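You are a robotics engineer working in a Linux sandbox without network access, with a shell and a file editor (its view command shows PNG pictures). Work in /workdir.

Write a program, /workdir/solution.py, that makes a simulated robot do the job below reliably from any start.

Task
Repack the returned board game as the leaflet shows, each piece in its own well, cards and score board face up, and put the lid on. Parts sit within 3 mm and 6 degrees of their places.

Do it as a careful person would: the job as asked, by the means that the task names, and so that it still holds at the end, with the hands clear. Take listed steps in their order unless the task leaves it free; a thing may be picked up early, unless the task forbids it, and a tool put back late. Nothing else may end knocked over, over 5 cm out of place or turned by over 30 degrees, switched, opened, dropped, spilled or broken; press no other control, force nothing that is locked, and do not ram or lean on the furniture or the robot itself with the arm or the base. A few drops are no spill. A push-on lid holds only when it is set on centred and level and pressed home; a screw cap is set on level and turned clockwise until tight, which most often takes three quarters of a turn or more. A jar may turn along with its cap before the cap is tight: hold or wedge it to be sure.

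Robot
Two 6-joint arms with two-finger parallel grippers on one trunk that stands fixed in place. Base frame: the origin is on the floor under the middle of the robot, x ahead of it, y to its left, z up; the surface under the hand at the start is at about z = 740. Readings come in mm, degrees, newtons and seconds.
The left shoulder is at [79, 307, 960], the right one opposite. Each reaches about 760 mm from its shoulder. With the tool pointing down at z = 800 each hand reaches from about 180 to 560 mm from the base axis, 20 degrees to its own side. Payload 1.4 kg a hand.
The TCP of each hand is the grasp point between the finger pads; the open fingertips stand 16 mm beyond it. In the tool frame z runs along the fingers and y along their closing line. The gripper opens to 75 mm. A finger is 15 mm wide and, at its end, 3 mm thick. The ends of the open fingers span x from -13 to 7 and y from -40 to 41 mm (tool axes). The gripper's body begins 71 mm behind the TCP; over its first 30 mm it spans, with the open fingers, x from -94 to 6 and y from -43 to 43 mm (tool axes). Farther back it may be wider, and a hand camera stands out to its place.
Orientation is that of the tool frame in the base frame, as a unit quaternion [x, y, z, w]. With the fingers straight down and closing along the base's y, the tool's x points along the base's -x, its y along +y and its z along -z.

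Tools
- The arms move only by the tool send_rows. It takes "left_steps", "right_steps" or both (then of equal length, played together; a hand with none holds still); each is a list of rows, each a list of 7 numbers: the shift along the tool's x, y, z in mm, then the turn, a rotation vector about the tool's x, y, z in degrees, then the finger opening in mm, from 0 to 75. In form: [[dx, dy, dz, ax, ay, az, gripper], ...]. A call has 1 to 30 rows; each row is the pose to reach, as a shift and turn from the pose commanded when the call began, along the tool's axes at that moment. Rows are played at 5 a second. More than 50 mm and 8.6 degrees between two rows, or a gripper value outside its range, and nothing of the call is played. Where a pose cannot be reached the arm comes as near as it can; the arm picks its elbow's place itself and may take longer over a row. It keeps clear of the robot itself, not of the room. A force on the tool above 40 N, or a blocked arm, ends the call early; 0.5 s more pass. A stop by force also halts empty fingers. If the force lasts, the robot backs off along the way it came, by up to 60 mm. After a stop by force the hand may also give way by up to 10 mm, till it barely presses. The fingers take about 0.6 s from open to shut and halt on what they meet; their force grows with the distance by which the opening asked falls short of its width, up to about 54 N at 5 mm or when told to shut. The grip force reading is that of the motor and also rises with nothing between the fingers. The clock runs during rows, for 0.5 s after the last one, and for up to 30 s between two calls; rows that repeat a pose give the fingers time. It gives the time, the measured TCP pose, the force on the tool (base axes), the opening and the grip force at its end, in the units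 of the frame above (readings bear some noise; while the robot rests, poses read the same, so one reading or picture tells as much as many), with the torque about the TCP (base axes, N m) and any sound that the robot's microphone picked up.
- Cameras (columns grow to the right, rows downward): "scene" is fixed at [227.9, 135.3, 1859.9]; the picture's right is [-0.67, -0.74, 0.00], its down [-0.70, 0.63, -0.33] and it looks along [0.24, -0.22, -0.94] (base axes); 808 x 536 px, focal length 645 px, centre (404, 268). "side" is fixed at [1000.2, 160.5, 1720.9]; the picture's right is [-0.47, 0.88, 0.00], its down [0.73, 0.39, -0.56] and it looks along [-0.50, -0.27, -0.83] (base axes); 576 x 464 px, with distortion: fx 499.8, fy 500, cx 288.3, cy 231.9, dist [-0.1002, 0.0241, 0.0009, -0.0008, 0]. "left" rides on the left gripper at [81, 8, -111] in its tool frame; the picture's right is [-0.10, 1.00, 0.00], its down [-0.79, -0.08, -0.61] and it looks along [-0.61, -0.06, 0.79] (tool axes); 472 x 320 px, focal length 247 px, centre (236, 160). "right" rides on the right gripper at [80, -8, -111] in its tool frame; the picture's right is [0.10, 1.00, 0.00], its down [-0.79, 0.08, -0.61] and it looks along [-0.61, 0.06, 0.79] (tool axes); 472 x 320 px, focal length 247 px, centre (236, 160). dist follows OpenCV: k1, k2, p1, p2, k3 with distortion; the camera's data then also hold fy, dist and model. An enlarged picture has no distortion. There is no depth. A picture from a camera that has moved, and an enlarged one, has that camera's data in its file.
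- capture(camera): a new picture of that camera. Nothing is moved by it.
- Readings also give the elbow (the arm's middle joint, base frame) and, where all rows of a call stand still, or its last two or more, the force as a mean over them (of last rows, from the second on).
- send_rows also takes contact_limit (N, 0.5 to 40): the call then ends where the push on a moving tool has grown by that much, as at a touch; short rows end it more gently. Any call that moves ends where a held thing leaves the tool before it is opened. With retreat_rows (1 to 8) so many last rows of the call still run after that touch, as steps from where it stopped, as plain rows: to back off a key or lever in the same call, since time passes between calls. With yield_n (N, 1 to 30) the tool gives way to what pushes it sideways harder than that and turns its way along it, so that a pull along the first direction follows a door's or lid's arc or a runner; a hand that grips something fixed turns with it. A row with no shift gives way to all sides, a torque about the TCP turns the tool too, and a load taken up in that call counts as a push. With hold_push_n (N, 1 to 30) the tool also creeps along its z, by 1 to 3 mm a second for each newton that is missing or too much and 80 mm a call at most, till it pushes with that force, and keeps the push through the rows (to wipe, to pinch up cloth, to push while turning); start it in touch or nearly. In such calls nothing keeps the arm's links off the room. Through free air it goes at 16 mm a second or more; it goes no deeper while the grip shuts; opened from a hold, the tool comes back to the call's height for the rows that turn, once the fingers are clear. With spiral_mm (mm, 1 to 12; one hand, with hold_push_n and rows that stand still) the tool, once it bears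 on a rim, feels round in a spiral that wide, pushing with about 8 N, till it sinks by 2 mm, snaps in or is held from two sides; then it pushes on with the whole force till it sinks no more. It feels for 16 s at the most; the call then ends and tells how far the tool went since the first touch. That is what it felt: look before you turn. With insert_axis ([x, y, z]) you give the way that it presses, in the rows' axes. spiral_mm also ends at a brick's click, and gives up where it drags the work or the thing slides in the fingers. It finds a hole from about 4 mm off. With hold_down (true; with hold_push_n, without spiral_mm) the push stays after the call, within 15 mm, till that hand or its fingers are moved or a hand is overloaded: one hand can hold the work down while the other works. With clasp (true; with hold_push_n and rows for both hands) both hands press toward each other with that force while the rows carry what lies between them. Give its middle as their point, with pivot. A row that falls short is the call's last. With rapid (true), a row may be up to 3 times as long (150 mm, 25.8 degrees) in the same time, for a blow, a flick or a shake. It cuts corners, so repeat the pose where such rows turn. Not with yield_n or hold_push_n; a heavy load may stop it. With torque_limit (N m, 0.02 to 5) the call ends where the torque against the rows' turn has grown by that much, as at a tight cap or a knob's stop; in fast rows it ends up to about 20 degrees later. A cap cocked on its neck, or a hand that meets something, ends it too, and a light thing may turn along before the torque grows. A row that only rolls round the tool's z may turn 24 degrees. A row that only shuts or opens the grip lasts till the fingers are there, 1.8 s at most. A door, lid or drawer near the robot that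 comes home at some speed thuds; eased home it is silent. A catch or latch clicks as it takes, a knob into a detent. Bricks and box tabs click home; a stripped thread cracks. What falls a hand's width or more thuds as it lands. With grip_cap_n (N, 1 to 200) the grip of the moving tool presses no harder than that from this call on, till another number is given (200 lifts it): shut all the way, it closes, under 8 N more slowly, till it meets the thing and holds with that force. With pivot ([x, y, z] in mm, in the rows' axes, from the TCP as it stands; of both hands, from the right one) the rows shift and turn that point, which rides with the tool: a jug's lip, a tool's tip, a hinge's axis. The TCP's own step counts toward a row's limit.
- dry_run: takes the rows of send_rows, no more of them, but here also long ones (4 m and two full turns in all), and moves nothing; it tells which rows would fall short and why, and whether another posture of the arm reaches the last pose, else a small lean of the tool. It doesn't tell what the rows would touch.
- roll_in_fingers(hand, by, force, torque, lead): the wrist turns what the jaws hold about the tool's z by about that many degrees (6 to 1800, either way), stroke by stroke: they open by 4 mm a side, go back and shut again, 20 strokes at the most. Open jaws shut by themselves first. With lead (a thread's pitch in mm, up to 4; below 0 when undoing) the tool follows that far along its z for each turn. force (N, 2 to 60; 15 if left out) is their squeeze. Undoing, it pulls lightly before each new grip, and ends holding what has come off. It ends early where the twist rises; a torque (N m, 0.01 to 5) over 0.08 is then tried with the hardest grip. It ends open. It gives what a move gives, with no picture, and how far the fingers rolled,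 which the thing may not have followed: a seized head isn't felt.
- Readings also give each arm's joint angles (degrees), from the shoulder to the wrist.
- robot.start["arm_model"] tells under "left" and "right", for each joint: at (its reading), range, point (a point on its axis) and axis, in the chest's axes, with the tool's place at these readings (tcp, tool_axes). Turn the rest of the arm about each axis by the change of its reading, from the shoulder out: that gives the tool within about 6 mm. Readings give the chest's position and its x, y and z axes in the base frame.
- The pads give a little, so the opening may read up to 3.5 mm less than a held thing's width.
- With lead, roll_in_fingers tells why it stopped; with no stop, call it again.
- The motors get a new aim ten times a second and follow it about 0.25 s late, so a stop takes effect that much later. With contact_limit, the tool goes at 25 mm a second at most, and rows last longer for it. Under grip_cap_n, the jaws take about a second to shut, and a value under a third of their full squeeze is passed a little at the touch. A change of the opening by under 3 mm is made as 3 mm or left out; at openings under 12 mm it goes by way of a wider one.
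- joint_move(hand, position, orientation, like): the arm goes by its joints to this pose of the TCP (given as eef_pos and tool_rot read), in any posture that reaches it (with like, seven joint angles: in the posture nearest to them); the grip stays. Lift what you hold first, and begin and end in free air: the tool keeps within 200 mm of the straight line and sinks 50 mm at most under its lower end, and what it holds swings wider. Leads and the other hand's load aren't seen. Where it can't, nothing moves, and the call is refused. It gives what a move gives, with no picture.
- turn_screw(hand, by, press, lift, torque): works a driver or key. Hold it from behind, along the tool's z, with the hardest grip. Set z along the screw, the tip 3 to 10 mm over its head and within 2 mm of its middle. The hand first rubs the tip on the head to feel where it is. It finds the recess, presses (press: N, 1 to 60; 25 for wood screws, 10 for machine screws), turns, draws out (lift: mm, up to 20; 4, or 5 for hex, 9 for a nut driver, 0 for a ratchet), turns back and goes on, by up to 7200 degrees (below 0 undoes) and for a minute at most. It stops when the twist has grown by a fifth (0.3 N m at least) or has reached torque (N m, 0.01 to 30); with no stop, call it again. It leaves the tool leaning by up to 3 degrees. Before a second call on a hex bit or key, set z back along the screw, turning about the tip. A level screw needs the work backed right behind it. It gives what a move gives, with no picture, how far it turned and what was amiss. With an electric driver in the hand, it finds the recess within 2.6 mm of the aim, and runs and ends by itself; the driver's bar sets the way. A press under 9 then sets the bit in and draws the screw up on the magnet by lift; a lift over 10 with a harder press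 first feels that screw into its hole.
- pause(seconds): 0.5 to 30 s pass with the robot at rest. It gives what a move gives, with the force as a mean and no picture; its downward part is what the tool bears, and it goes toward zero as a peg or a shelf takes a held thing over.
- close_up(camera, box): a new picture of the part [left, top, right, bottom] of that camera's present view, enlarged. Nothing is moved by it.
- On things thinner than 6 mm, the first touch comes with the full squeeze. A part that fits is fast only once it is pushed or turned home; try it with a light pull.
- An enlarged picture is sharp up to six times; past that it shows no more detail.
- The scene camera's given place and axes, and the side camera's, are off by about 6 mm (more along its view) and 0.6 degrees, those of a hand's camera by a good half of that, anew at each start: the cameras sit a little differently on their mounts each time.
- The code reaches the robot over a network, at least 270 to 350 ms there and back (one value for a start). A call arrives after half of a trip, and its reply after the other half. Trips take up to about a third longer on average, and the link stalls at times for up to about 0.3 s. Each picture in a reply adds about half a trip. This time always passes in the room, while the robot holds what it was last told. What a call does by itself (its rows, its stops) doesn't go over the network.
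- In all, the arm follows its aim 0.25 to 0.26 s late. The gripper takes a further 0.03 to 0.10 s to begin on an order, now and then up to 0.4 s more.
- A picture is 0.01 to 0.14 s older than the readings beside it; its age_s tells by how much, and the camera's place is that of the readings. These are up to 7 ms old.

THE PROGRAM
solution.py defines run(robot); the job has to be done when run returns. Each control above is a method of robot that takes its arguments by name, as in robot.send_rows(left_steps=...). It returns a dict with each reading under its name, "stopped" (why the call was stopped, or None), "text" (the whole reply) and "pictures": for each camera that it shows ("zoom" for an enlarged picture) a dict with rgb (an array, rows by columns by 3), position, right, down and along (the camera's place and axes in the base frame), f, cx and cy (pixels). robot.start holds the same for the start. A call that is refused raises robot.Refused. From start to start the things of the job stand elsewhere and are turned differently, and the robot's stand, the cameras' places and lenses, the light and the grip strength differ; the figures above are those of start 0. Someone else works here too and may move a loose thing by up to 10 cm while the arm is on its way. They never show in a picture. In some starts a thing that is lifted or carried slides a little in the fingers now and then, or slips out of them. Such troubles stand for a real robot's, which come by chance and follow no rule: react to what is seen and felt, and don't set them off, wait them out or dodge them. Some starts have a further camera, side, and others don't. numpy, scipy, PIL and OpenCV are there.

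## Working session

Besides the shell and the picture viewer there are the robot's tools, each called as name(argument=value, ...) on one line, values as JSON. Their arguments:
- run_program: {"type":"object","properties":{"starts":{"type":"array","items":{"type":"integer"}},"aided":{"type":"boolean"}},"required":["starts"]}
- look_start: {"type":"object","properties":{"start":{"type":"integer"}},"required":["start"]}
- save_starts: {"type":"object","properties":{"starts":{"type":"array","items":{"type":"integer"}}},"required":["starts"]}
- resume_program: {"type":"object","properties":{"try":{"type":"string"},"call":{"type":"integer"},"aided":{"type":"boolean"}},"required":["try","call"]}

Start 0 reads:
clock: 0.0
left_eef_pos: [292.0, 411.4, 960.9]
left_tool_rot: [-0.004, 1.0, 0.001, -0.003]
left_wrist_force: [0.8, 0.6, 0.5]
left_moment: [0.0, 0.04, 0.01]
left_gripper_width: 75.0
left_finger_force: 0.0
left_joint angles: [-21.9, 5.9, 0.0, 102.7, 71.6, 90.2, -21.4]
left_elbow: [104.1, 318.0, 1223.0]
right_eef_pos: [342.9, -282.0, 994.2]
right_tool_rot: [-0.003, 1.0, 0.004, 0.002]
right_wrist_force: [-0.4, 0.2, 0.1]
right_moment: [-0.02, -0.02, -0.02]
right_gripper_width: 75.0
right_finger_force: 0.0
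right_joint angles: [3.0, 11.9, 0.0, 88.1, 79.7, 89.5, 2.6]
right_elbow: [134.9, -296.1, 1218.0]
chest position: [-0.2, -0.0, 960.2]
chest axes: [[1.0, 0.0, 0.0], [0.0, 1.0, 0.0], [0.0, 0.0, 1.0]]
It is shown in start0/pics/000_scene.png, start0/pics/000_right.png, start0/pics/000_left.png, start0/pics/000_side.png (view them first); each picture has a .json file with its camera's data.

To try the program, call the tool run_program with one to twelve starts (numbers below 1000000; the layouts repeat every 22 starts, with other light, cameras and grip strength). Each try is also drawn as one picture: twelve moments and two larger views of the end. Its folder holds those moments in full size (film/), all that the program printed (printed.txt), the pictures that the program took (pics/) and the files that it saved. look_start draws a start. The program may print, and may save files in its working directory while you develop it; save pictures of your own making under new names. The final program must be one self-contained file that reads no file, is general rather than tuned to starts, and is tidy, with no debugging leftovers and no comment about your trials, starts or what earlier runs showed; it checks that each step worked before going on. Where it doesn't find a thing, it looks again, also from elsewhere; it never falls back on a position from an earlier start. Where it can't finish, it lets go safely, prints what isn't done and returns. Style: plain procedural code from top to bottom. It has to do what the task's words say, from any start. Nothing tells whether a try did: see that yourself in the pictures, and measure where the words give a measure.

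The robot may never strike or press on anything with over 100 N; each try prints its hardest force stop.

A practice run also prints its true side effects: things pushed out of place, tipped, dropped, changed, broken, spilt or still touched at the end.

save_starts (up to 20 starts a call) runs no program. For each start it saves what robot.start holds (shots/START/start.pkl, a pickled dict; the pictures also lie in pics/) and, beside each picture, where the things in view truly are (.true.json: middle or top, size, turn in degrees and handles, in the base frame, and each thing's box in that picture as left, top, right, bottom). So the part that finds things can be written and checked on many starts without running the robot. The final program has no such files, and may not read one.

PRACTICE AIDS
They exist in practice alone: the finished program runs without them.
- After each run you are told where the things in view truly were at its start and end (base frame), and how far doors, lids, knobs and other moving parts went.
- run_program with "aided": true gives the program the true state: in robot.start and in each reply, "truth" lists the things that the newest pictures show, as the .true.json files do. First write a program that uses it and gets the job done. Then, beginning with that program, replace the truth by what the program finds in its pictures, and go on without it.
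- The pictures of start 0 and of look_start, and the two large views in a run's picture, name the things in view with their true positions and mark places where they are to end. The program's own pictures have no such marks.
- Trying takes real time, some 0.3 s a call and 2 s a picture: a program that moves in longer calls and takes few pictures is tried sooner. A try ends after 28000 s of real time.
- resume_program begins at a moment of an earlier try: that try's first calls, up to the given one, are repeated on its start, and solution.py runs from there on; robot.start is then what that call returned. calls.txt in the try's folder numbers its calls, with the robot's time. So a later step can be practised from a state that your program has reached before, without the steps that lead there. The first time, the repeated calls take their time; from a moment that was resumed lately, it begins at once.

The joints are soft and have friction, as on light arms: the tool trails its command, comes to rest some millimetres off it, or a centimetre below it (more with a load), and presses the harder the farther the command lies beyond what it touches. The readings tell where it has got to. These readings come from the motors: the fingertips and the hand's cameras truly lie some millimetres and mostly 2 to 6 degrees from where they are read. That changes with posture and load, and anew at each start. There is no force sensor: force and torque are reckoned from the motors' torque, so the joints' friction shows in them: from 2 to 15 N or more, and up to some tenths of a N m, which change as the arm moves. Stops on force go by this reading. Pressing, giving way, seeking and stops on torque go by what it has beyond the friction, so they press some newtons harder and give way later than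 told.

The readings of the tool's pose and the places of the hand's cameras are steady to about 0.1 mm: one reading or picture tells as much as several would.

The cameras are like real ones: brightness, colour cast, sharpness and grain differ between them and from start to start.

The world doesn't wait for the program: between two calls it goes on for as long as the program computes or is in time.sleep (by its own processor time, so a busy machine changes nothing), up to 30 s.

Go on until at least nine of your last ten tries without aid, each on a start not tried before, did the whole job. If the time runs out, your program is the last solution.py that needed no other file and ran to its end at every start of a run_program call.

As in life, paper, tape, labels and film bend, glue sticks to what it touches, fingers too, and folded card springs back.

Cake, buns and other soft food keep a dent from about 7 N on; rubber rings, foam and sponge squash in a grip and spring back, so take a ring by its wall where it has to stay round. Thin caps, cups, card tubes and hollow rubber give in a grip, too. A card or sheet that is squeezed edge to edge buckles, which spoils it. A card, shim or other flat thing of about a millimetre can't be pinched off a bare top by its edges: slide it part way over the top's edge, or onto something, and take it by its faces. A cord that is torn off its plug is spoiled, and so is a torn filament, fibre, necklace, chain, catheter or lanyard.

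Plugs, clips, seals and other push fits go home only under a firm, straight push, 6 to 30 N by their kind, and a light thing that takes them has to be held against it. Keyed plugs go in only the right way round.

```bash
cd /workdir; ls -laR . | head -50; cat start0/pics/*.json; nproc; free -g; python3 -c "import cv2, scipy, numpy; print(cv2.__version__, scipy.__version__, numpy.__version__)"; pip list 2>/dev/null
```

```text
.:
total 16
drwxr-xr-x  4 agent agent 4096 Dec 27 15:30 .
drwxr-xr-x 22 root  root  4096 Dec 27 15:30 ..
drwxr-xr-x  2 agent agent 4096 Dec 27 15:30 pics
drwxr-xr-x  3 agent agent 4096 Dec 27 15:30 start0

./pics:
total 8
drwxr-xr-x 2 agent agent 4096 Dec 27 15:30 .
drwxr-xr-x 4 agent agent 4096 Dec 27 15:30 ..

./start0:
total 12
drwxr-xr-x 3 agent agent 4096 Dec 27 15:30 .
drwxr-xr-x 4 agent agent 4096 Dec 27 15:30 ..
drwxr-xr-x 2 agent agent 4096 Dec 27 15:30 pics

./start0/pics:
total 1520
drwxr-xr-x 2 agent agent   4096 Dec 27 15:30 .
drwxr-xr-x 3 agent agent   4096 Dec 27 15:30 ..
-rw-r--r-- 1 agent agent    195 Jan  1  1970 000_left.json
-rw-r--r-- 1 agent agent 210475 Jan  1  1970 000_left.png
-rw-r--r-- 1 agent agent    195 Jan  1  1970 000_right.json
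-rw-r--r-- 1 agent agent 233673 Jan  1  1970 000_right.png
-rw-r--r-- 1 agent agent    196 Jan  1  1970 000_scene.json
-rw-r--r-- 1 agent agent 673117 Jan  1  1970 000_scene.png
-rw-r--r-- 1 agent agent    276 Jan  1  1970 000_side.json
-rw-r--r-- 1 agent agent 404715 Jan  1  1970 000_side.png
{"position": [212.8, 418.5, 1072.4], "right": [0.0882, 0.9961, 0.0042], "down": [0.7905, -0.0725, 0.6081], "along": [0.606, -0.0504, -0.7938], "f": 247.2, "cx": 236.0, "cy": 160.0, "age_s": 0.04}{"position": [262.7, -291.8, 1103.9], "right": [-0.1049, 0.9944, 0.0103], "down": [0.7833, 0.0763, 0.6169], "along": [0.6126, 0.0728, -0.787], "f": 247.2, "cx": 236.0, "cy": 160.0, "age_s": 0.04}{"position": [227.9, 135.3, 1859.9], "right": [-0.6691, -0.7432, 0.0], "down": [-0.7022, 0.6322, -0.3275], "along": [0.2433, -0.2191, -0.9449], "f": 644.7, "cx": 404.0, "cy": 268.0, "age_s": 0.08}{"position": [1000.2, 160.5, 1720.9], "right": [-0.4725, 0.8813, 0.0], "down": [0.7286, 0.3906, -0.5627], "along": [-0.4959, -0.2659, -0.8267], "f": 499.8, "cx": 288.3, "cy": 231.9, "fy": 500.0, "dist": [-0.1002, 0.0241, 0.0009, -0.0008, 0], "model": "radial", "age_s": 0.039}2
               total        used        free      shared  buff/cache   available
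Mem:               3           0           3           0           0           3
Swap:              0           0           0
4.12.0 1.16.1 2.3.5
```

View /workdir/start0/pics/000_scene.png

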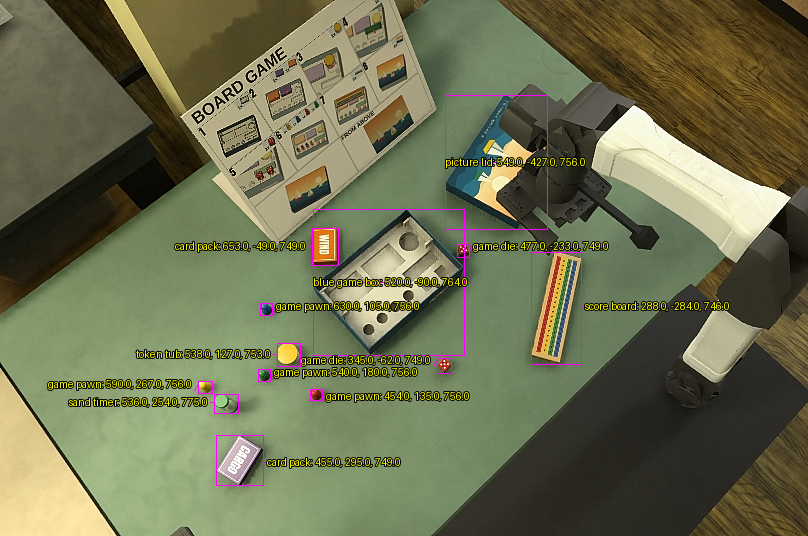

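View /workdir/start0/pics/000_right.png

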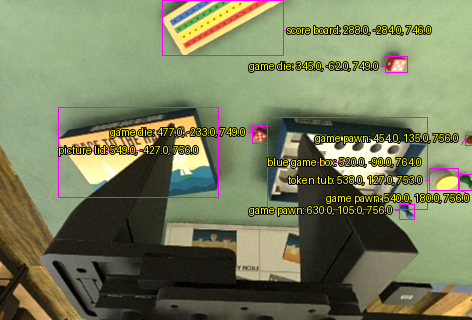

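View /workdir/start0/pics/000_left.png

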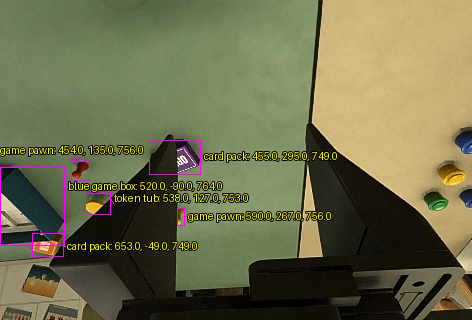

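View /workdir/start0/pics/000_side.png

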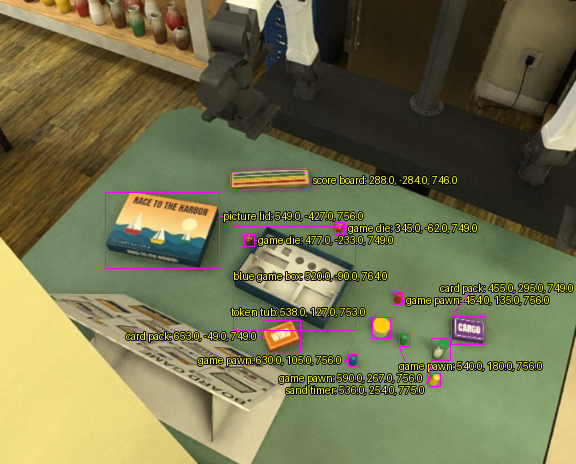

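save_starts(starts=[0,1,2,3,4,5,6,7,8,9,10,11,12,13,14,15,16,17,18,19])

```text
shots/0: start.pkl, pics/000_scene.true.json, pics/000_right.true.json, pics/000_left.true.json, pics/000_side.true.json
shots/1: start.pkl, pics/000_scene.true.json, pics/000_right.true.json, pics/000_left.true.json, pics/000_side.true.json
shots/2: start.pkl, pics/000_scene.true.json, pics/000_right.true.json, pics/000_left.true.json, pics/000_side.true.json
shots/3: start.pkl, pics/000_scene.true.json, pics/000_right.true.json, pics/000_left.true.json, pics/000_side.true.json
shots/4: start.pkl, pics/000_scene.true.json, pics/000_right.true.json, pics/000_left.true.json, pics/000_side.true.json
shots/5: start.pkl, pics/000_scene.true.json, pics/000_right.true.json, pics/000_left.true.json, pics/000_side.true.json
shots/6: start.pkl, pics/000_scene.true.json, pics/000_right.true.json, pics/000_left.true.json, pics/000_side.true.json
shots/7: start.pkl, pics/000_scene.true.json, pics/000_right.true.json, pics/000_left.true.json, pics/000_side.true.json
shots/8: start.pkl, pics/000_scene.true.json, pics/000_right.true.json, pics/000_left.true.json, pics/000_side.true.json
shots/9: start.pkl, pics/000_scene.true.json, pics/000_right.true.json, pics/000_left.true.json, pics/000_side.true.json
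shots/10: start.pkl, pics/000_scene.true.json, pics/000_right.true.json, pics/000_left.true.json, pics/000_side.true.json
shots/11: start.pkl, pics/000_scene.true.json, pics/000_right.true.json, pics/000_left.true.json, pics/000_side.true.json
shots/12: start.pkl, pics/000_scene.true.json, pics/000_right.true.json, pics/000_left.true.json, pics/000_side.true.json
shots/13: start.pkl, pics/000_scene.true.json, pics/000_right.true.json, pics/000_left.true.json, pics/000_side.true.json
shots/14: start.pkl, pics/000_scene.true.json, pics/000_right.true.json, pics/000_left.true.json, pics/000_side.true.json
shots/15: start.pkl, pics/000_scene.true.json, pics/000_right.true.json, pics/000_left.true.json, pics/000_side.true.json
shots/16: start.pkl, pics/000_scene.true.json, pics/000_right.true.json, pics/000_left.true.json, pics/000_side.true.json
shots/17: start.pkl, pics/000_scene.true.json, pics/000_right.true.json, pics/000_left.true.json, pics/000_side.true.json
shots/18: start.pkl, pics/000_scene.true.json, pics/000_right.true.json, pics/000_left.true.json, pics/000_side.true.json
shots/19: start.pkl, pics/000_scene.true.json, pics/000_right.true.json, pics/000_left.true.json, pics/000_side.true.json
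```

save_starts(starts=[20,21,22,23,24,25,26,27,28,29,30,31,32,33,34,35,36,37,38,39])

```text
shots/20: start.pkl, pics/000_scene.true.json, pics/000_right.true.json, pics/000_left.true.json, pics/000_side.true.json
shots/21: start.pkl, pics/000_scene.true.json, pics/000_right.true.json, pics/000_left.true.json, pics/000_side.true.json
shots/22: start.pkl, pics/000_scene.true.json, pics/000_right.true.json, pics/000_left.true.json, pics/000_side.true.json
shots/23: start.pkl, pics/000_scene.true.json, pics/000_right.true.json, pics/000_left.true.json, pics/000_side.true.json
shots/24: start.pkl, pics/000_scene.true.json, pics/000_right.true.json, pics/000_left.true.json, pics/000_side.true.json
shots/25: start.pkl, pics/000_scene.true.json, pics/000_right.true.json, pics/000_left.true.json, pics/000_side.true.json
shots/26: start.pkl, pics/000_scene.true.json, pics/000_right.true.json, pics/000_left.true.json, pics/000_side.true.json
shots/27: start.pkl, pics/000_scene.true.json, pics/000_right.true.json, pics/000_left.true.json, pics/000_side.true.json
shots/28: start.pkl, pics/000_scene.true.json, pics/000_right.true.json, pics/000_left.true.json, pics/000_side.true.json
shots/29: start.pkl, pics/000_scene.true.json, pics/000_right.true.json, pics/000_left.true.json, pics/000_side.true.json
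shots/30: start.pkl, pics/000_scene.true.json, pics/000_right.true.json, pics/000_left.true.json, pics/000_side.true.json
shots/31: start.pkl, pics/000_scene.true.json, pics/000_right.true.json, pics/000_left.true.json, pics/000_side.true.json
shots/32: start.pkl, pics/000_scene.true.json, pics/000_right.true.json, pics/000_left.true.json, pics/000_side.true.json
shots/33: start.pkl, pics/000_scene.true.json, pics/000_right.true.json, pics/000_left.true.json, pics/000_side.true.json
shots/34: start.pkl, pics/000_scene.true.json, pics/000_right.true.json, pics/000_left.true.json, pics/000_side.true.json
shots/35: start.pkl, pics/000_scene.true.json, pics/000_right.true.json, pics/000_left.true.json, pics/000_side.true.json
shots/36: start.pkl, pics/000_scene.true.json, pics/000_right.true.json, pics/000_left.true.json, pics/000_side.true.json
shots/37: start.pkl, pics/000_scene.true.json, pics/000_right.true.json, pics/000_left.true.json, pics/000_side.true.json
shots/38: start.pkl, pics/000_scene.true.json, pics/000_right.true.json, pics/000_left.true.json, pics/000_side.true.json
shots/39: start.pkl, pics/000_scene.true.json, pics/000_right.true.json, pics/000_left.true.json, pics/000_side.true.json
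```

```bash
cd /workdir; ls shots/0 shots/0/pics; cat shots/0/pics/000_scene.true.json; echo; python3 -c "
import pickle, numpy as np
d=pickle.load(open('shots/0/start.pkl','rb'))
for k,v in d.items():
    if k=='pictures':
        for c,p in v.items(): print(c,{a:(b.shape if a=='rgb' else b) for a,b in p.items()})
    else: print(k,':',v)
"
```

```text
shots/0:
pics
start.pkl

shots/0/pics:
000_left.json
000_left.png
000_left.true.json
000_right.json
000_right.png
000_right.true.json
000_scene.json
000_scene.png
000_scene.true.json
000_side.json
000_side.png
000_side.true.json
{"time_s": 0.0, "things": [{"name": "blue game box", "centre": [520.0, -90.0, 764.0], "size": [220.0, 150.0, 48.0], "yaw": -90.0, "tilt": 0, "foot_top_z": [740.0, 788.0], "box": [313, 209, 464, 355]}, {"name": "game pawn", "centre": [540.0, 180.0, 756.0], "size": [18.0, 18.0, 32.0], "yaw": 149.0, "tilt": 0, "foot_top_z": [740.0, 772.0], "box": [258, 369, 270, 381]}, {"name": "game pawn", "centre": [454.0, 135.0, 756.0], "size": [18.0, 18.0, 32.0], "yaw": -132.0, "tilt": 0, "foot_top_z": [740.0, 772.0], "box": [310, 389, 322, 400]}, {"name": "game pawn", "centre": [630.0, 105.0, 756.0], "size": [18.0, 18.0, 32.0], "yaw": -15.0, "tilt": 0, "foot_top_z": [740.0, 772.0], "box": [260, 303, 272, 315]}, {"name": "game pawn", "centre": [590.0, 267.0, 756.0], "size": [18.0, 18.0, 32.0], "yaw": -69.0, "tilt": 0, "foot_top_z": [740.0, 772.0], "box": [198, 381, 212, 393]}, {"name": "game die", "centre": [345.0, -62.0, 749.0], "size": [18.0, 18.0, 18.0], "yaw": 5.0, "tilt": 0, "foot_top_z": [740.0, 758.0], "box": [437, 358, 451, 373]}, {"name": "game die", "centre": [477.0, -233.0, 749.0], "size": [18.0, 18.0, 18.0], "yaw": -30.0, "tilt": 0, "foot_top_z": [740.0, 758.0], "box": [457, 244, 469, 257]}, {"name":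 "sand timer", "centre": [536.0, 254.0, 775.0], "size": [22.0, 22.0, 70.0], "yaw": -60.0, "tilt": 0, "foot_top_z": [740.0, 810.0], "box": [214, 394, 238, 413]}, {"name": "token tub", "centre": [538.0, 127.0, 753.0], "size": [36.0, 36.0, 26.0], "yaw": 75.0, "tilt": 0, "foot_top_z": [740.0, 766.0], "box": [277, 343, 300, 366]}, {"name": "card pack", "centre": [653.0, -49.0, 749.0], "size": [66.0, 45.0, 18.0], "yaw": 141.0, "tilt": 0, "foot_top_z": [740.0, 758.0], "box": [312, 228, 338, 265]}, {"name": "card pack", "centre": [455.0, 295.0, 749.0], "size": [66.0, 45.0, 18.0], "yaw": 108.0, "tilt": 0, "foot_top_z": [740.0, 758.0], "box": [216, 435, 263, 485]}, {"name": "score board", "centre": [288.0, -284.0, 746.0], "size": [200.0, 50.0, 12.0], "yaw": -58.0, "tilt": 0, "foot_top_z": [740.0, 752.0], "box": [531, 252, 581, 364]}, {"name": "picture lid", "centre": [549.0, -427.0, 756.0], "size": [226.0, 156.0, 32.0], "yaw": 106.0, "tilt": 0, "foot_top_z": [740.0, 772.0], "box": [445, 95, 547, 229]}]}
stopped : None
text : clock: 0.0
left_eef_pos: [292.0, 411.4, 960.9]
left_tool_rot: [-0.004, 1.0, 0.001, -0.003]
left_wrist_force: [0.8, 0.6, 0.5]
left_moment: [0.0, 0.04, 0.01]
left_gripper_width: 75.0
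left_finger_force: 0.0
left_joint angles: [-21.9, 5.9, 0.0, 102.7, 71.6, 90.2, -21.4]
left_elbow: [104.1, 318.0, 1223.0]
right_eef_pos: [342.9, -282.0, 994.2]
right_tool_rot: [-0.003, 1.0, 0.004, 0.002]
right_wrist_force: [-0.4, 0.2, 0.1]
right_moment: [-0.02, -0.02, -0.02]
right_gripper_width: 75.0
right_finger_force: 0.0
right_joint angles: [3.0, 11.9, 0.0, 88.1, 79.7, 89.5, 2.6]
right_elbow: [134.9, -296.1, 1218.0]
chest position: [-0.2, -0.0, 960.2]
chest axes: [[1.0, 0.0, 0.0], [0.0, 1.0, 0.0], [0.0, 0.0, 1.0]]
clock : 0.0
left_eef_pos : [292.0, 411.4, 960.9]
left_tool_rot : [-0.004, 1.0, 0.001, -0.003]
left_wrist_force : [0.8, 0.6, 0.5]
left_moment : [0.0, 0.04, 0.01]
left_gripper_width : 75.0
left_finger_force : 0.0
left_joint angles : [-21.9, 5.9, 0.0, 102.7, 71.6, 90.2, -21.4]
left_elbow : [104.1, 318.0, 1223.0]
right_eef_pos : [342.9, -282.0, 994.2]
right_tool_rot : [-0.003, 1.0, 0.004, 0.002]
right_wrist_force : [-0.4, 0.2, 0.1]
right_moment : [-0.02, -0.02, -0.02]
right_gripper_width : 75.0
right_finger_force : 0.0
right_joint angles : [3.0, 11.9, 0.0, 88.1, 79.7, 89.5, 2.6]
right_elbow : [134.9, -296.1, 1218.0]
chest position : [-0.2, -0.0, 960.2]
chest axes : [[1.0, 0.0, 0.0], [0.0, 1.0, 0.0], [0.0, 0.0, 1.0]]
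scene {'position': array([ 227.9,  135.3, 1859.9]), 'right': array([-0.6691, -0.7432,  0.    ]), 'down': array([-0.7022,  0.6322, -0.3275]), 'along': array([ 0.2433, -0.2191, -0.9449]), 'f': 644.7, 'cx': 404.0, 'cy': 268.0, 'age_s': 0.08, 'rgb': (536, 808, 3)}
right {'position': array([ 262.7, -291.8, 1103.9]), 'right': array([-0.1049,  0.9944,  0.0103]), 'down': array([0.7833, 0.0763, 0.6169]), 'along': array([ 0.6126,  0.0728, -0.787 ]), 'f': 247.2, 'cx': 236.0, 'cy': 160.0, 'age_s': 0.04, 'rgb': (320, 472, 3)}
left {'position': array([ 212.8,  418.5, 1072.4]), 'right': array([0.0882, 0.9961, 0.0042]), 'down': array([ 0.7905, -0.0725,  0.6081]), 'along': array([ 0.606 , -0.0504, -0.7938]), 'f': 247.2, 'cx': 236.0, 'cy': 160.0, 'age_s': 0.04, 'rgb': (320, 472, 3)}
side {'position': array([1000.2,  160.5, 1720.9]), 'right': array([-0.4725,  0.8813,  0.    ]), 'down': array([ 0.7286,  0.3906, -0.5627]), 'along': array([-0.4959, -0.2659, -0.8267]), 'f': 499.8, 'cx': 288.3, 'cy': 231.9, 'fy': 500.0, 'dist': array([-0.1002,  0.0241,  0.0009, -0.0008,  0.    ]), 'model': 'radial', 'age_s': 0.039, 'rgb': (464, 576, 3)}
arm_model : {'left': {'at': [-21.94, 5.92, 0.0, 102.73, 71.56, 90.24, -21.43], 'range': [[-148.0, 173.0], [-88.0, 118.0], [0.0, 0.0], [2.0, 175.0], [-88.0, 88.0], [2.0, 178.0], [-118.0, 118.0]], 'point': [[60.0, 300.0, -40.9], [78.6, 307.4, 0.0], [78.6, 307.4, 0.0], [103.8, 317.6, 262.6], [337.0, 411.5, 241.1], [373.3, 426.2, 166.9], [336.5, 411.5, 131.8]], 'axis': [[0.0, 0.0, -1.0], [-0.3736, 0.9276, 0.0], [0.0, 0.0, 0.0], [-0.3736, 0.9276, 0.0], [-0.3736, 0.9276, 0.0], [0.9276, 0.3736, -0.0037], [0.005, -0.0024, 1.0]], 'slides': [False, False, False, False, False, False, False], 'tcp': [291.9, 411.4, 1.0], 'tool_axes': [[-1.0, -0.0088, 0.005], [-0.0088, 1.0, 0.0025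], [-0.005, 0.0024, -1.0]]}, 'right': {'at': [2.96, 11.95, 0.0, 88.08, 79.71, 89.53, 2.56], 'range': [[-148.0, 173.0], [-88.0, 118.0], [0.0, 0.0], [2.0, 175.0], [-88.0, 88.0], [2.0, 178.0], [-118.0, 118.0]], 'point': [[60.0, -300.0, -40.9], [80.0, -298.9, 0.0], [80.0, -298.9, 0.0], [134.6, -296.1, 258.3], [385.9, -283.1, 274.7], [425.7, -281.1, 200.9], [386.4, -282.8, 165.4]], 'axis': [[0.0, 0.0, 1.0], [-0.0517, 0.9987, 0.0], [0.0, 0.0, 0.0], [-0.0517, 0.9987, 0.0], [-0.0517, 0.9987, 0.0], [-0.9987, -0.0517, -0.0045], [0.0041, 0.0084, -1.0]], 'slides': [False, False, False, False, False, False, False], 'tcp': [342.9, -282.0, 34.2], 'tool_axes': [[-1.0, -0.0069, -0.0041], [-0.007, 0.9999, 0.0084], [0.0041, 0.0084, -1.0]]}}
```

```bash
cd /workdir; mkdir -p dev v; cat > dev/mont.py <<'E'
import sys, cv2, numpy as np
def mont(ims, cols, w=None):
    ims=[cv2.imread(i) if isinstance(i,str) else i for i in ims]
    if w: ims=[cv2.resize(i,(w,int(i.shape[0]*w/i.shape[1])),interpolation=cv2.INTER_AREA if w<i.shape[1] else cv2.INTER_CUBIC) for i in ims]
    H=max(i.shape[0] for i in ims); W=max(i.shape[1] for i in ims)
    rows=(len(ims)+cols-1)//cols
    o=np.zeros((rows*H,cols*W,3),np.uint8)
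    for k,i in enumerate(ims):
        o[k//cols*H:k//cols*H+i.shape[0],k%cols*W:k%cols*W+i.shape[1]]=i
    return o
if __name__=='__main__':
    cv2.imwrite(sys.argv[1],mont(sys.argv[4:],int(sys.argv[2]),int(sys.argv[3]) or None))
E
python3 dev/mont.py v/a.png 2 0 shots/{0,1,2,3,4,5}/pics/000_scene.png; python3 dev/mont.py v/b.png 2 0 shots/{6,7,8,9,10,11}/pics/000_scene.png
```

```text
(no output)
```

View /workdir/v/a.png

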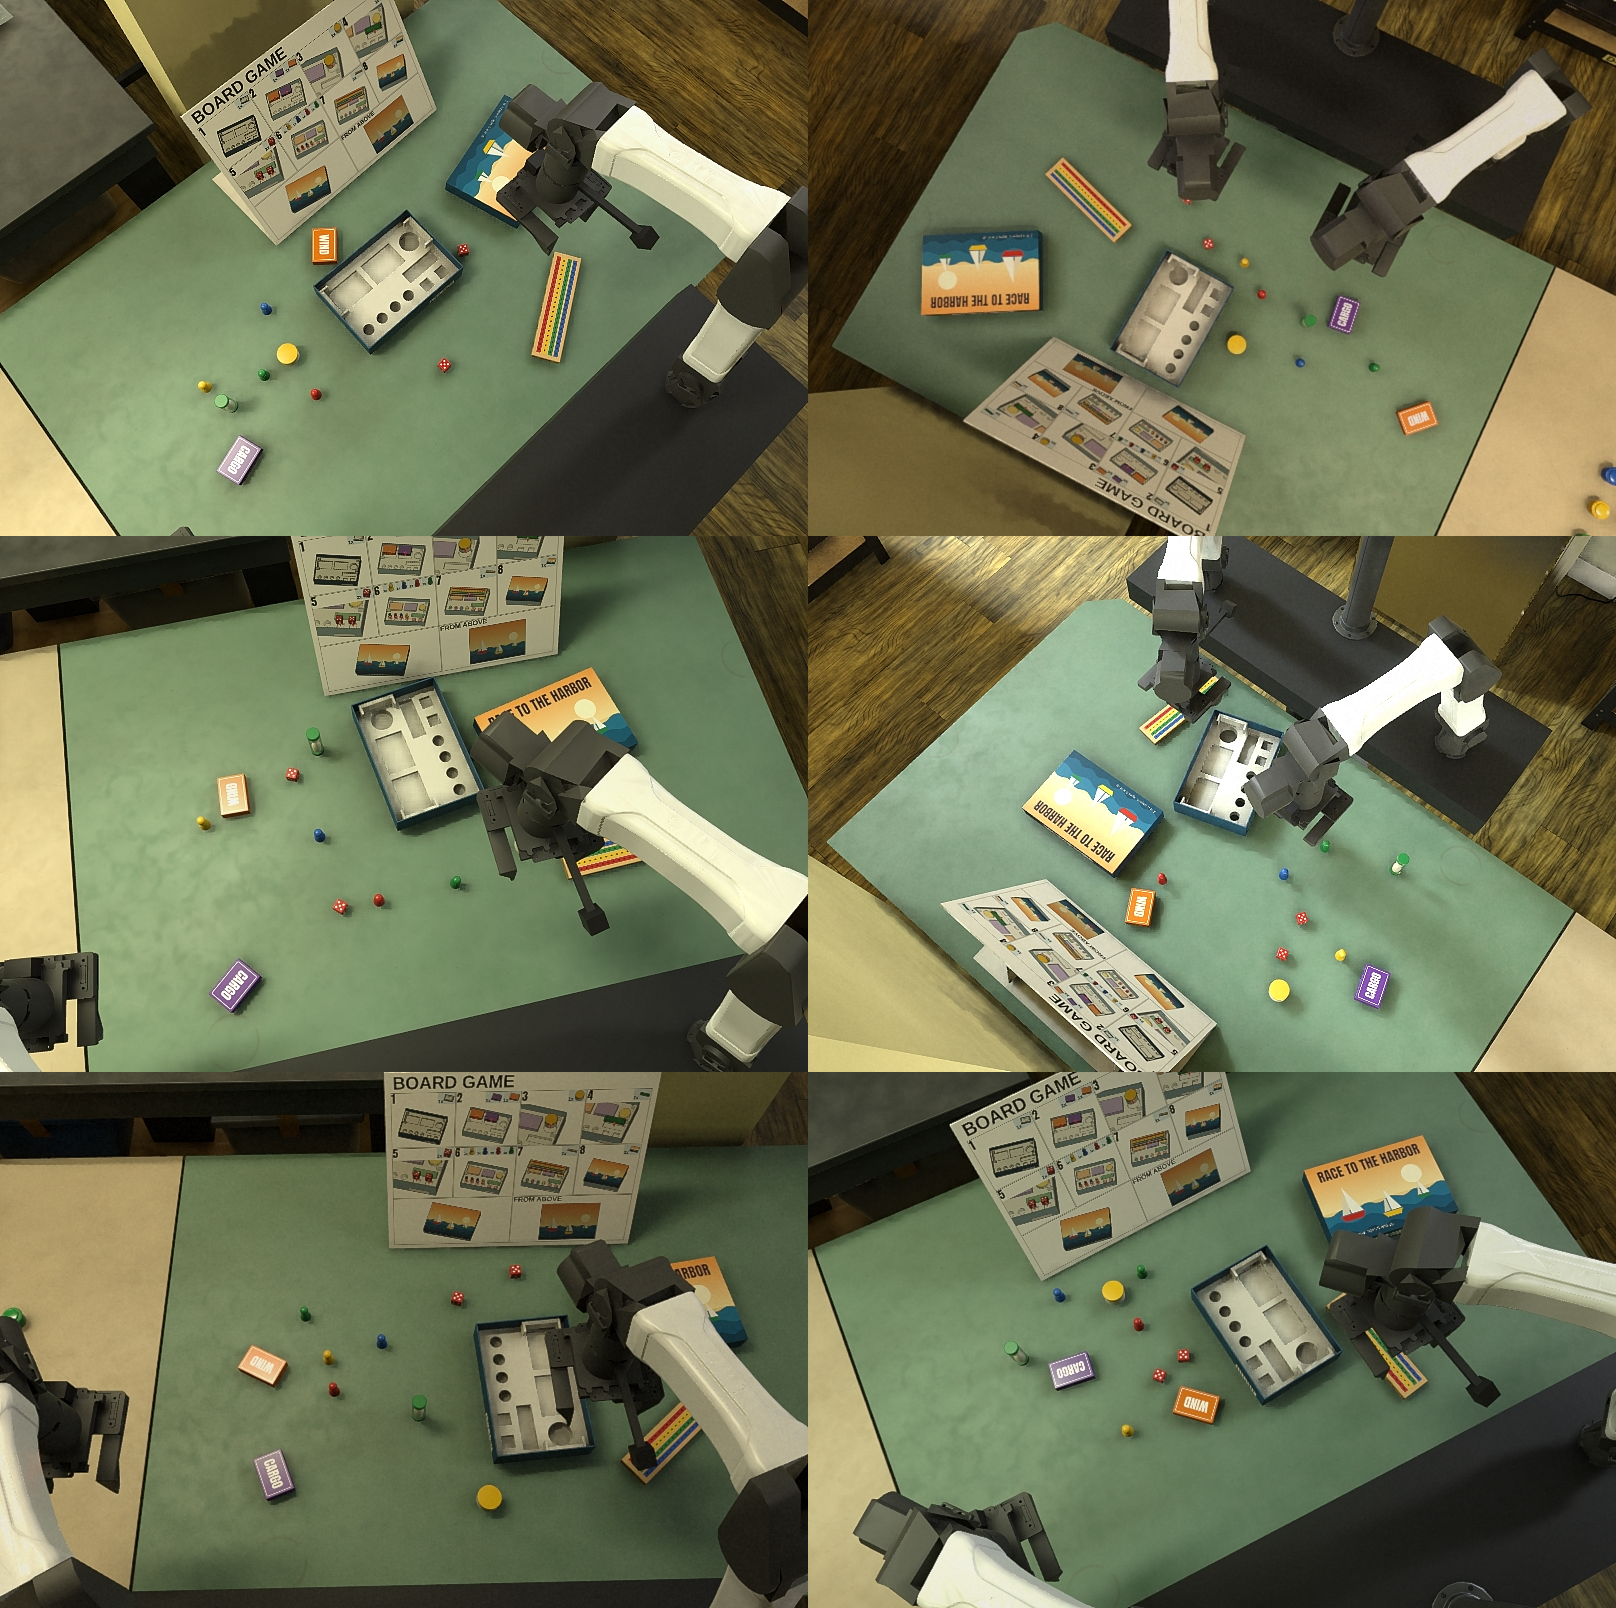

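```bash
cd /workdir; cat > dev/tab.py <<'E'
import json,glob,pickle,numpy as np
for s in range(0,26):
    th={}
    for f in glob.glob(f'shots/{s}/pics/*.true.json'):
        for t in json.load(open(f))['things']:
            th[(t['name'],tuple(t['centre']))]=t
    d=pickle.load(open(f'shots/{s}/start.pkl','rb'))
    print(s,len(th),'cams',[k for k in d if isinstance(d[k],dict) and 'rgb' in d[k]],'scene',d['scene']['position'],d['scene']['f'],d['scene']['rgb'].shape, 'chest',d['chest position'])
    print('   ',' | '.join(f"{t['name'].split()[-1]} {t['centre'][0]:.0f},{t['centre'][1]:.0f}"+(f" y{t['yaw']:.0f}" if t['name'].split()[-1] in('box','lid','board') else '')+(f" T{t['tilt']}" if t['tilt'] else '') for k,t in sorted(th.items())))
    print('   ',set((t['name'],tuple(t['size']),t['foot_top_z'][0]) for t in th.values()) if s in (0,1,5) else set(t['foot_top_z'][0] for t in th.values()))
E
python3 dev/tab.py
cat > solution.py <<'E'
import numpy as np, cv2
def run(robot):
    r=robot.close_up(camera='scene',box=[380,0,670,185])
    print(r['text'], {k:v for k,v in r['pictures']['zoom'].items() if k!='rgb'}, r['pictures']['zoom']['rgb'].shape)
    for b in ([385,10,530,100],[520,10,665,100],[385,70,530,160],[520,70,665,160],[465,235,605,395]):
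        r=robot.close_up(camera='scene',box=b)
        print(r['text'], {k:v for k,v in r['pictures']['zoom'].items() if k!='rgb'}, r['pictures']['zoom']['rgb'].shape)
    print(robot.start.keys())
    print(dir(robot))
E
```

```text
Traceback (most recent call last):
  File "/workdir/dev/tab.py", line 8, in <module>
    print(s,len(th),'cams',[k for k in d if isinstance(d[k],dict) and 'rgb' in d[k]],'scene',d['scene']['position'],d['scene']['f'],d['scene']['rgb'].shape, 'chest',d['chest position'])
                                                                                             ~^^^^^^^^^
KeyError: 'scene'
```

run_program(starts=[4], aided=true)

```text
start 4: the program ran to its end; ended at 3 s after 6 calls; force stops 0; side effects: none; picture: runs/003_start4/film.png
truly, at the start (base frame, mm): blue game box middle [462.0, -142.0, 764.0], turned -175.0 degrees; game pawn middle [605.0, 222.0, 756.0], turned -88.0 degrees; game pawn middle [470.0, 172.0, 756.0], turned 140.0 degrees; game pawn middle [552.0, 95.0, 756.0], turned 69.0 degrees; game pawn middle [525.0, 182.0, 756.0], turned 174.0 degrees; game die middle [679.0, -136.0, 749.0], turned -84.0 degrees; game die middle [629.0, -34.0, 749.0], turned 159.0 degrees; sand timer middle [428.0, 38.0, 775.0], turned 66.0 degrees; token tub middle [291.0, -64.0, 753.0], turned 128.0 degrees; card pack middle [514.0, 288.0, 749.0], turned 63.0 degrees; card pack middle [335.0, 261.0, 749.0], turned -159.0 degrees; score board middle [392.0, -364.0, 746.0], turned -50.0 degrees; picture lid middle [594.0, -375.0, 756.0], turned -80.0 degrees
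truly, at the end (base frame, mm): blue game box middle [462.0, -142.0, 764.0], turned -175.0 degrees; game pawn middle [605.0, 222.0, 756.0], turned -88.0 degrees; game pawn middle [470.0, 172.0, 756.0], turned 140.0 degrees; game pawn middle [552.0, 95.0, 756.0], turned 69.0 degrees; game pawn middle [525.0, 182.0, 756.0], turned 174.0 degrees; game die middle [679.0, -136.0, 749.0], turned -84.0 degrees; game die middle [629.0, -34.0, 749.0], turned 159.0 degrees; sand timer middle [428.0, 38.0, 775.0], turned 66.0 degrees; token tub middle [291.0, -64.0, 753.0], turned 128.0 degrees; card pack middle [514.0, 288.0, 749.0], turned 63.0 degrees; card pack middle [335.0, 261.0, 749.0], turned -159.0 degrees; score board middle [392.0, -364.0, 746.0], turned -50.0 degrees; picture lid middle [594.0, -375.0, 756.0], turned -80.0 degrees
down': array([-0.9209,  0.0192, -0.3893]), 'along': array([ 0.3892, -0.0081, -0.9211]), 'f': 1980.1, 'cx': 66.9, 'cy': 746.7, 'age_s': 0.023} (536, 808, 3)
5.57 times; it has an f, cx and cy of its own {'position': array([  88.8,   65.1, 1827.3]), 'right': array([-0.0208, -0.9998,  0.    ]), 'down': array([-0.9209,  0.0192, -0.3893]), 'along': array([ 0.3892, -0.0081, -0.9211]), 'f': 3960.2, 'cx': 105.9, 'cy': 1454.9, 'age_s': 0.037} (536, 808, 3)
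5.57 times; it has an f, cx and cy of its own {'position': array([  88.8,   65.1, 1827.3]), 'right': array([-0.0208, -0.9998,  0.    ]), 'down': array([-0.9209,  0.0192, -0.3893]), 'along': array([ 0.3892, -0.0081, -0.9211]), 'f': 3960.2, 'cx': -646.4, 'cy': 1454.9, 'age_s': 0.029} (536, 808, 3)
5.57 times; it has an f, cx and cy of its own {'position': array([  88.8,   65.1, 1827.3]), 'right': array([-0.0208, -0.9998,  0.    ]), 'down': array([-0.9209,  0.0192, -0.3893]), 'along': array([ 0.3892, -0.0081, -0.9211]), 'f': 3960.2, 'cx': 105.9, 'cy': 1120.6, 'age_s': 0.033} (536, 808, 3)
5.57 times; it has an f, cx and cy of its own {'position': array([  88.8,   65.1, 1827.3]), 'right': array([-0.0208, -0.9998,  0.    ]), 'down': array([-0.9209,  0.0192, -0.3893]), 'along': array([ 0.3892, -0.0081, -0.9211]), 'f': 3960.2, 'cx': -646.4, 'cy': 1120.6, 'age_s': 0.025} (536, 808, 3)
3.35 times; it has an f, cx and cy of its own {'position': array([  88.8,   65.1, 1827.3]), 'right': array([-0.0208, -0.9998,  0.    ]), 'down': array([-0.9209,  0.0192, -0.3893]), 'along': array([ 0.3892, -0.0081, -0.9211]), 'f': 2380.8, 'cx': -34.9, 'cy': 110.5, 'age_s': 0.039} (536, 808, 3)
dict_keys(['stopped', 'text', 'clock', 'left_eef_pos', 'left_tool_rot', 'left_wrist_force', 'left_moment', 'left_gripper_width', 'left_finger_force', 'left_joint angles', 'left_elbow', 'right_eef_pos', 'right_tool_rot', 'right_wrist_force', 'right_moment', 'right_gripper_width', 'right_finger_force', 'right_joint angles', 'right_elbow', 'chest position', 'chest axes', 'truth', 'pictures', 'arm_model'])
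['Refused', '__class__', '__delattr__', '__dict__', '__dir__', '__doc__', '__eq__', '__firstlineno__', '__format__', '__ge__', '__getattr__', '__getattribute__', '__getstate__', '__gt__', '__hash__', '__init__', '__init_subclass__', '__le__', '__lt__', '__module__', '__ne__', '__new__', '__reduce__', '__reduce_ex__', '__repr__', '__setattr__', '__sizeof__', '__static_attributes__', '__str__', '__subclasshook__', '__weakref__', '_answer', '_n', 'start']
```

```bash
cd /workdir; sed -i "s/\[k for k in d if isinstance(d\[k\],dict) and 'rgb' in d\[k\]\]/list(d['pictures'])/; s/d\['scene'\]/d['pictures']['scene']/g" dev/tab.py; python3 dev/tab.py; ls -R runs/003_start4; cat runs/003_start4/calls.txt; cd runs/003_start4/pics; python3 ../../../dev/mont.py ../../../v/a.png 2 0 $(ls *zoom*.png | sed -n 2,5p)
```

```text
0 13 cams ['scene', 'right', 'left', 'side'] scene [ 227.9  135.3 1859.9] 644.7 (536, 808, 3) chest [-0.2, -0.0, 960.2]
    box 520,-90 y-90 | pack 455,295 | pack 653,-49 | die 345,-62 | die 477,-233 | pawn 454,135 | pawn 540,180 | pawn 590,267 | pawn 630,105 | lid 549,-427 y106 | timer 536,254 | board 288,-284 y-58 | tub 538,127
    {('score board', (200.0, 50.0, 12.0), 740.0), ('token tub', (36.0, 36.0, 26.0), 740.0), ('game die', (18.0, 18.0, 18.0), 740.0), ('game pawn', (18.0, 18.0, 32.0), 740.0), ('blue game box', (220.0, 150.0, 48.0), 740.0), ('sand timer', (22.0, 22.0, 70.0), 740.0), ('picture lid', (226.0, 156.0, 32.0), 740.0), ('card pack', (66.0, 45.0, 18.0), 740.0)}
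1 13 cams ['scene', 'right', 'left', 'side'] scene [ 620.7   31.7 1990. ] 633.5 (536, 808, 3) chest [0.2, 0.1, 960.0]
    box 589,-66 y178 | pack 428,227 | pack 542,437 | die 361,-154 | die 425,-74 | pawn 425,7 | pawn 466,66 | pawn 493,323 | pawn 551,193 | lid 681,-441 y-60 | timer 475,167 | board 455,-330 y73 | tub 576,67
    {('score board', (200.0, 50.0, 12.0), 740.0), ('token tub', (36.0, 36.0, 26.0), 740.0), ('game die', (18.0, 18.0, 18.0), 740.0), ('game pawn', (18.0, 18.0, 32.0), 740.0), ('blue game box', (220.0, 150.0, 48.0), 740.0), ('sand timer', (22.0, 22.0, 70.0), 740.0), ('picture lid', (226.0, 156.0, 32.0), 740.0), ('card pack', (66.0, 45.0, 18.0), 740.0)}
2 13 cams ['scene', 'right', 'left', 'side'] scene [ 161.3   99.5 1822.8] 685.0 (536, 808, 3) chest [-0.1, -0.3, 960.0]
    box 590,-19 y9 | pack 283,330 | pack 585,291 | die 366,153 | die 601,190 | pawn 364,92 | pawn 365,-33 | pawn 487,165 | pawn 548,345 | lid 577,-255 y-77 | timer 640,142 | board 360,-309 y92 | tub 403,-158
    {740.0}
3 13 cams ['scene', 'right', 'left', 'side'] scene [ 835.6  355.9 2094.9] 736.3 (536, 808, 3) chest [-0.0, -0.2, 960.0]
    box 338,-15 y-162 | pack 502,445 | pack 656,28 | die 483,273 | die 558,286 | pawn 341,225 | pawn 435,197 | pawn 492,369 | pawn 588,23 | lid 571,-168 y-87 | timer 292,355 | board 278,-187 y172 | tub 614,321
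    {740.0}
4 13 cams ['scene', 'right', 'left', 'side'] scene [  88.8   65.1 1827.3] 710.7 (536, 808, 3) chest [-0.1, -0.0, 960.1]
    box 462,-142 y-175 | pack 335,261 | pack 514,288 | die 629,-34 | die 679,-136 | pawn 470,172 | pawn 525,182 | pawn 552,95 | pawn 605,222 | lid 594,-375 y-80 | timer 428,38 | board 392,-364 y-50 | tub 291,-64
    {740.0}
5 13 cams ['scene', 'right', 'left', 'side'] scene [ 174.6  265.1 1833. ] 686.6 (536, 808, 3) chest [0.1, -0.1, 960.1]
    box 460,24 y-174 | pack 390,184 | pack 533,341 | die 461,216 | die 474,167 | pawn 402,300 | pawn 556,210 | pawn 640,165 | pawn 664,309 | lid 586,-270 y-98 | timer 591,407 | board 352,-128 y10 | tub 625,224
    {('score board', (200.0, 50.0, 12.0), 740.0), ('token tub', (36.0, 36.0, 26.0), 740.0), ('game die', (18.0, 18.0, 18.0), 740.0), ('game pawn', (18.0, 18.0, 32.0), 740.0), ('blue game box', (220.0, 150.0, 48.0), 740.0), ('sand timer', (22.0, 22.0, 70.0), 740.0), ('picture lid', (226.0, 156.0, 32.0), 740.0), ('card pack', (66.0, 45.0, 18.0), 740.0)}
6 13 cams ['scene', 'right', 'left', 'side'] scene [ 563.5 -115.6 2013.8] 517.1 (536, 808, 3) chest [-0.0, 0.0, 960.0]
    box 372,-287 y-81 | pack 540,-44 | pack 662,228 | die 414,156 | die 452,58 | pawn 362,-112 | pawn 503,59 | pawn 521,123 | pawn 691,314 | lid 716,-501 y61 | timer 279,95 | board 473,-489 y175 | tub 653,-84
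    {740.0}
7 13 cams ['scene', 'right', 'left', 'side'] scene [  86.2   91.  2203.5] 736.3 (536, 808, 3) chest [0.0, 0.0, 959.9]
    box 580,-120 y167 | pack 520,385 | pack 662,82 | die 408,-157 | die 463,36 | pawn 377,-43 | pawn 383,257 | pawn 434,143 | pawn 546,90 | lid 579,-392 y-84 | timer 515,17 | board 302,-349 y-73 | tub 382,142
    {740.0}
8 13 cams ['scene', 'right', 'left', 'side'] scene [ 137.7  198.5 1872.6] 524.7 (536, 808, 3) chest [0.2, -0.1, 960.1]
    box 445,-60 y97 | pack 395,154 | pack 659,224 | die 499,180 | die 561,35 | pawn 321,244 | pawn 550,344 | pawn 583,184 | pawn 692,-50 | lid 564,-336 y-72 | timer 288,-34 | board 337,-287 y-136 | tub 601,96
    {740.0}
9 13 cams ['scene', 'right', 'left', 'side'] scene [ 294.5 -142.4 1840.2] 733.7 (536, 808, 3) chest [-0.1, 0.1, 960.0]
    box 393,31 y-175 | pack 247,327 | pack 459,256 | die 550,86 | die 613,-94 | pawn 367,202 | pawn 510,334 | pawn 553,308 | pawn 677,-61 | lid 582,-299 y-102 | timer 582,147 | board 312,-215 y1 | tub 648,221
    {740.0}
10 13 cams ['scene', 'right', 'left', 'side'] scene [ 193.1   25.3 1906. ] 736.3 (536, 808, 3) chest [0.0, -0.0, 960.1]
    box 470,-142 y42 | pack 550,179 | pack 664,-36 | die 440,50 | die 464,191 | pawn 253,137 | pawn 376,306 | pawn 437,148 | pawn 513,27 | lid 704,-444 y15 | timer 647,234 | board 441,-396 y-76 | tub 423,359
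    {740.0}
11 13 cams ['scene', 'right', 'left', 'side'] scene [ 470.1 -114.6 1888.1] 486.7 (536, 808, 3) chest [-0.1, 0.0, 960.0]
    box 519,119 y2 | pack 650,384 | pack 691,298 | die 464,2 | die 524,-22 | pawn 364,143 | pawn 366,105 | pawn 507,432 | pawn 590,290 | lid 588,-320 y-93 | timer 663,184 | board 460,-99 y-166 | tub 390,310
    {740.0}
12 13 cams ['scene', 'right', 'left', 'side'] scene [ 333.4  -37.4 1889.9] 701.7 (536, 808, 3) chest [0.2, -0.0, 959.9]
    box 384,-11 y166 | pack 456,333 | pack 568,125 | die 594,-136 | die 643,-12 | pawn 334,135 | pawn 647,402 | pawn 658,312 | pawn 682,173 | lid 586,-282 y87 | timer 458,416 | board 408,-259 y-114 | tub 486,240
    {740.0}
13 13 cams ['scene', 'right', 'left', 'side'] scene [  56.6  159.7 1852.7] 524.9 (536, 808, 3) chest [0.0, 0.0, 960.2]
    box 462,-28 y171 | pack 273,272 | pack 502,112 | die 640,-109 | die 682,-57 | pawn 406,158 | pawn 425,259 | pawn 542,225 | pawn 633,381 | lid 587,-359 y-83 | timer 361,328 | board 349,-289 y-64 | tub 773,262
    {740.0}
14 13 cams ['scene', 'right', 'left', 'side'] scene [ 640.4  260.2 1838.8] 653.5 (536, 808, 3) chest [0.0, -0.0, 959.9]
    box 589,152 y100 | pack 297,512 | pack 403,79 | die 398,268 | die 446,537 | pawn 373,149 | pawn 456,195 | pawn 582,348 | pawn 673,381 | lid 562,-166 y-83 | timer 483,360 | board 290,-63 y-75 | tub 464,412
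    {740.0}
15 13 cams ['scene', 'right', 'left', 'side'] scene [ 707.1   50.3 1877.8] 708.4 (536, 808, 3) chest [0.1, 0.1, 960.0]
    box 426,55 y19 | pack 489,363 | pack 569,212 | die 420,500 | die 494,234 | pawn 533,495 | pawn 550,434 | pawn 626,378 | pawn 688,9 | lid 600,-310 y91 | timer 577,326 | board 436,-228 y-95 | tub 372,233
    {740.0}
16 13 cams ['scene', 'right', 'left', 'side'] scene [ 237.  -171.  1917.3] 622.5 (536, 808, 3) chest [0.1, 0.1, 960.2]
    box 450,-35 y-144 | pack 477,348 | pack 572,203 | die 641,-65 | die 753,172 | pawn 262,66 | pawn 414,-206 | pawn 483,129 | pawn 664,83 | lid 575,-357 y-102 | timer 640,377 | board 429,-398 y92 | tub 411,186
    {740.0}
17 13 cams ['scene', 'right', 'left', 'side'] scene [ 326.6   66.3 1945.6] 588.3 (536, 808, 3) chest [0.1, 0.0, 960.0]
    box 367,-106 y-176 | pack 629,-71 | pack 639,141 | die 417,312 | die 581,435 | pawn 371,91 | pawn 485,182 | pawn 510,400 | pawn 688,314 | lid 589,-393 y-165 | timer 347,47 | board 607,-209 y-17 | tub 547,64
    {740.0}
18 13 cams ['scene', 'right', 'left', 'side'] scene [ 792.8  239.8 2122.5] 736.3 (536, 808, 3) chest [-0.1, -0.1, 960.0]
    box 413,-58 y11 | pack 389,201 | pack 653,287 | die 387,75 | die 575,147 | pawn 314,286 | pawn 515,106 | pawn 531,294 | pawn 640,43 | lid 572,-299 y-86 | timer 479,172 | board 364,-389 y157 | tub 491,374
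    {740.0}
19 13 cams ['scene', 'right', 'left', 'side'] scene [ 174.4  -78.3 1955.1] 672.9 (536, 808, 3) chest [-0.0, 0.1, 960.2]
    box 339,-118 y-173 | pack 599,-144 | pack 607,10 | die 376,41 | die 548,208 | pawn 396,225 | pawn 444,124 | pawn 448,172 | pawn 597,327 | lid 652,-454 y-85 | timer 533,57 | board 519,-262 y-171 | tub 510,-24
    {740.0}
20 13 cams ['scene', 'right', 'left', 'side'] scene [ 181.6   -3.1 1930.1] 692.2 (536, 808, 3) chest [-0.0, -0.1, 959.9]
    box 497,-126 y-97 | pack 476,330 | pack 482,131 | die 362,-2 | die 432,60 | pawn 359,-109 | pawn 543,265 | pawn 550,44 | pawn 664,-131 | lid 606,-475 y-90 | timer 581,162 | board 347,-256 y80 | tub 672,-77
    {740.0}
21 13 cams ['scene', 'right', 'left', 'side'] scene [ 315.5  103.1 1896.3] 597.7 (536, 808, 3) chest [-0.0, -0.0, 959.8]
    box 612,-71 y108 | pack 543,432 | pack 713,303 | die 422,60 | die 523,240 | pawn 342,261 | pawn 428,-125 | pawn 563,271 | pawn 571,193 | lid 572,-397 y-85 | timer 631,289 | board 309,-149 y77 | tub 514,333
    {740.0}
22 13 cams ['scene', 'right', 'left', 'side'] scene [ 251.3   74.4 1876.7] 697.7 (536, 808, 3) chest [-0.0, 0.0, 959.8]
    box 520,-90 y-90 | pack 455,295 | pack 653,-49 | die 345,-62 | die 477,-233 | pawn 454,135 | pawn 540,180 | pawn 590,267 | pawn 630,105 | lid 549,-427 y106 | timer 536,254 | board 288,-284 y-58 | tub 538,127
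    {740.0}
23 13 cams ['scene', 'right', 'left', 'side'] scene [ 722.    52.1 1970.8] 632.4 (536, 808, 3) chest [-0.0, 0.2, 960.1]
    box 589,-66 y178 | pack 428,227 | pack 542,437 | die 361,-154 | die 425,-74 | pawn 425,7 | pawn 466,66 | pawn 493,323 | pawn 551,193 | lid 681,-441 y-60 | timer 475,167 | board 455,-330 y73 | tub 576,67
    {740.0}
24 13 cams ['scene', 'right', 'left', 'side'] scene [ 757.2   54.  1810.8] 736.3 (536, 808, 3) chest [-0.1, -0.2, 960.0]
    box 590,-19 y9 | pack 283,330 | pack 585,291 | die 367,153 | die 601,190 | pawn 364,92 | pawn 365,-33 | pawn 487,165 | pawn 548,345 | lid 577,-255 y-77 | timer 640,141 | board 360,-309 y91 | tub 403,-158
    {740.0}
25 13 cams ['scene', 'right', 'left', 'side'] scene [ 197.   316.1 1796.6] 639.0 (536, 808, 3) chest [-0.1, 0.1, 960.1]
    box 338,-15 y-162 | pack 502,445 | pack 656,28 | die 482,274 | die 558,286 | pawn 341,225 | pawn 435,197 | pawn 492,369 | pawn 588,23 | lid 571,-168 y-87 | timer 291,355 | board 278,-187 y172 | tub 614,321
    {740.0}
runs/003_start4:
calls.txt
film
film.png
pics
printed.txt
solution.py

runs/003_start4/film:
00_0s.png
01_0s.png
02_0s.png
03_0s.png
04_0s.png
05_0s.png
06_3s.png
07_3s.png
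08_3s.png
09_3s.png
10_3s.png
11_3s.png

runs/003_start4/pics:
000_left.json
000_left.png
000_right.json
000_right.png
000_scene.json
000_scene.png
000_side.json
000_side.png
001_zoom.json
001_zoom.png
002_zoom.json
002_zoom.png
003_zoom.json
003_zoom.png
004_zoom.json
004_zoom.png
005_zoom.json
005_zoom.png
006_zoom.json
006_zoom.png
1 0.2 s close_up
2 0.6 s close_up
3 1.1 s close_up
4 1.5 s close_up
5 2.0 s close_up
6 2.4 s close_up
```

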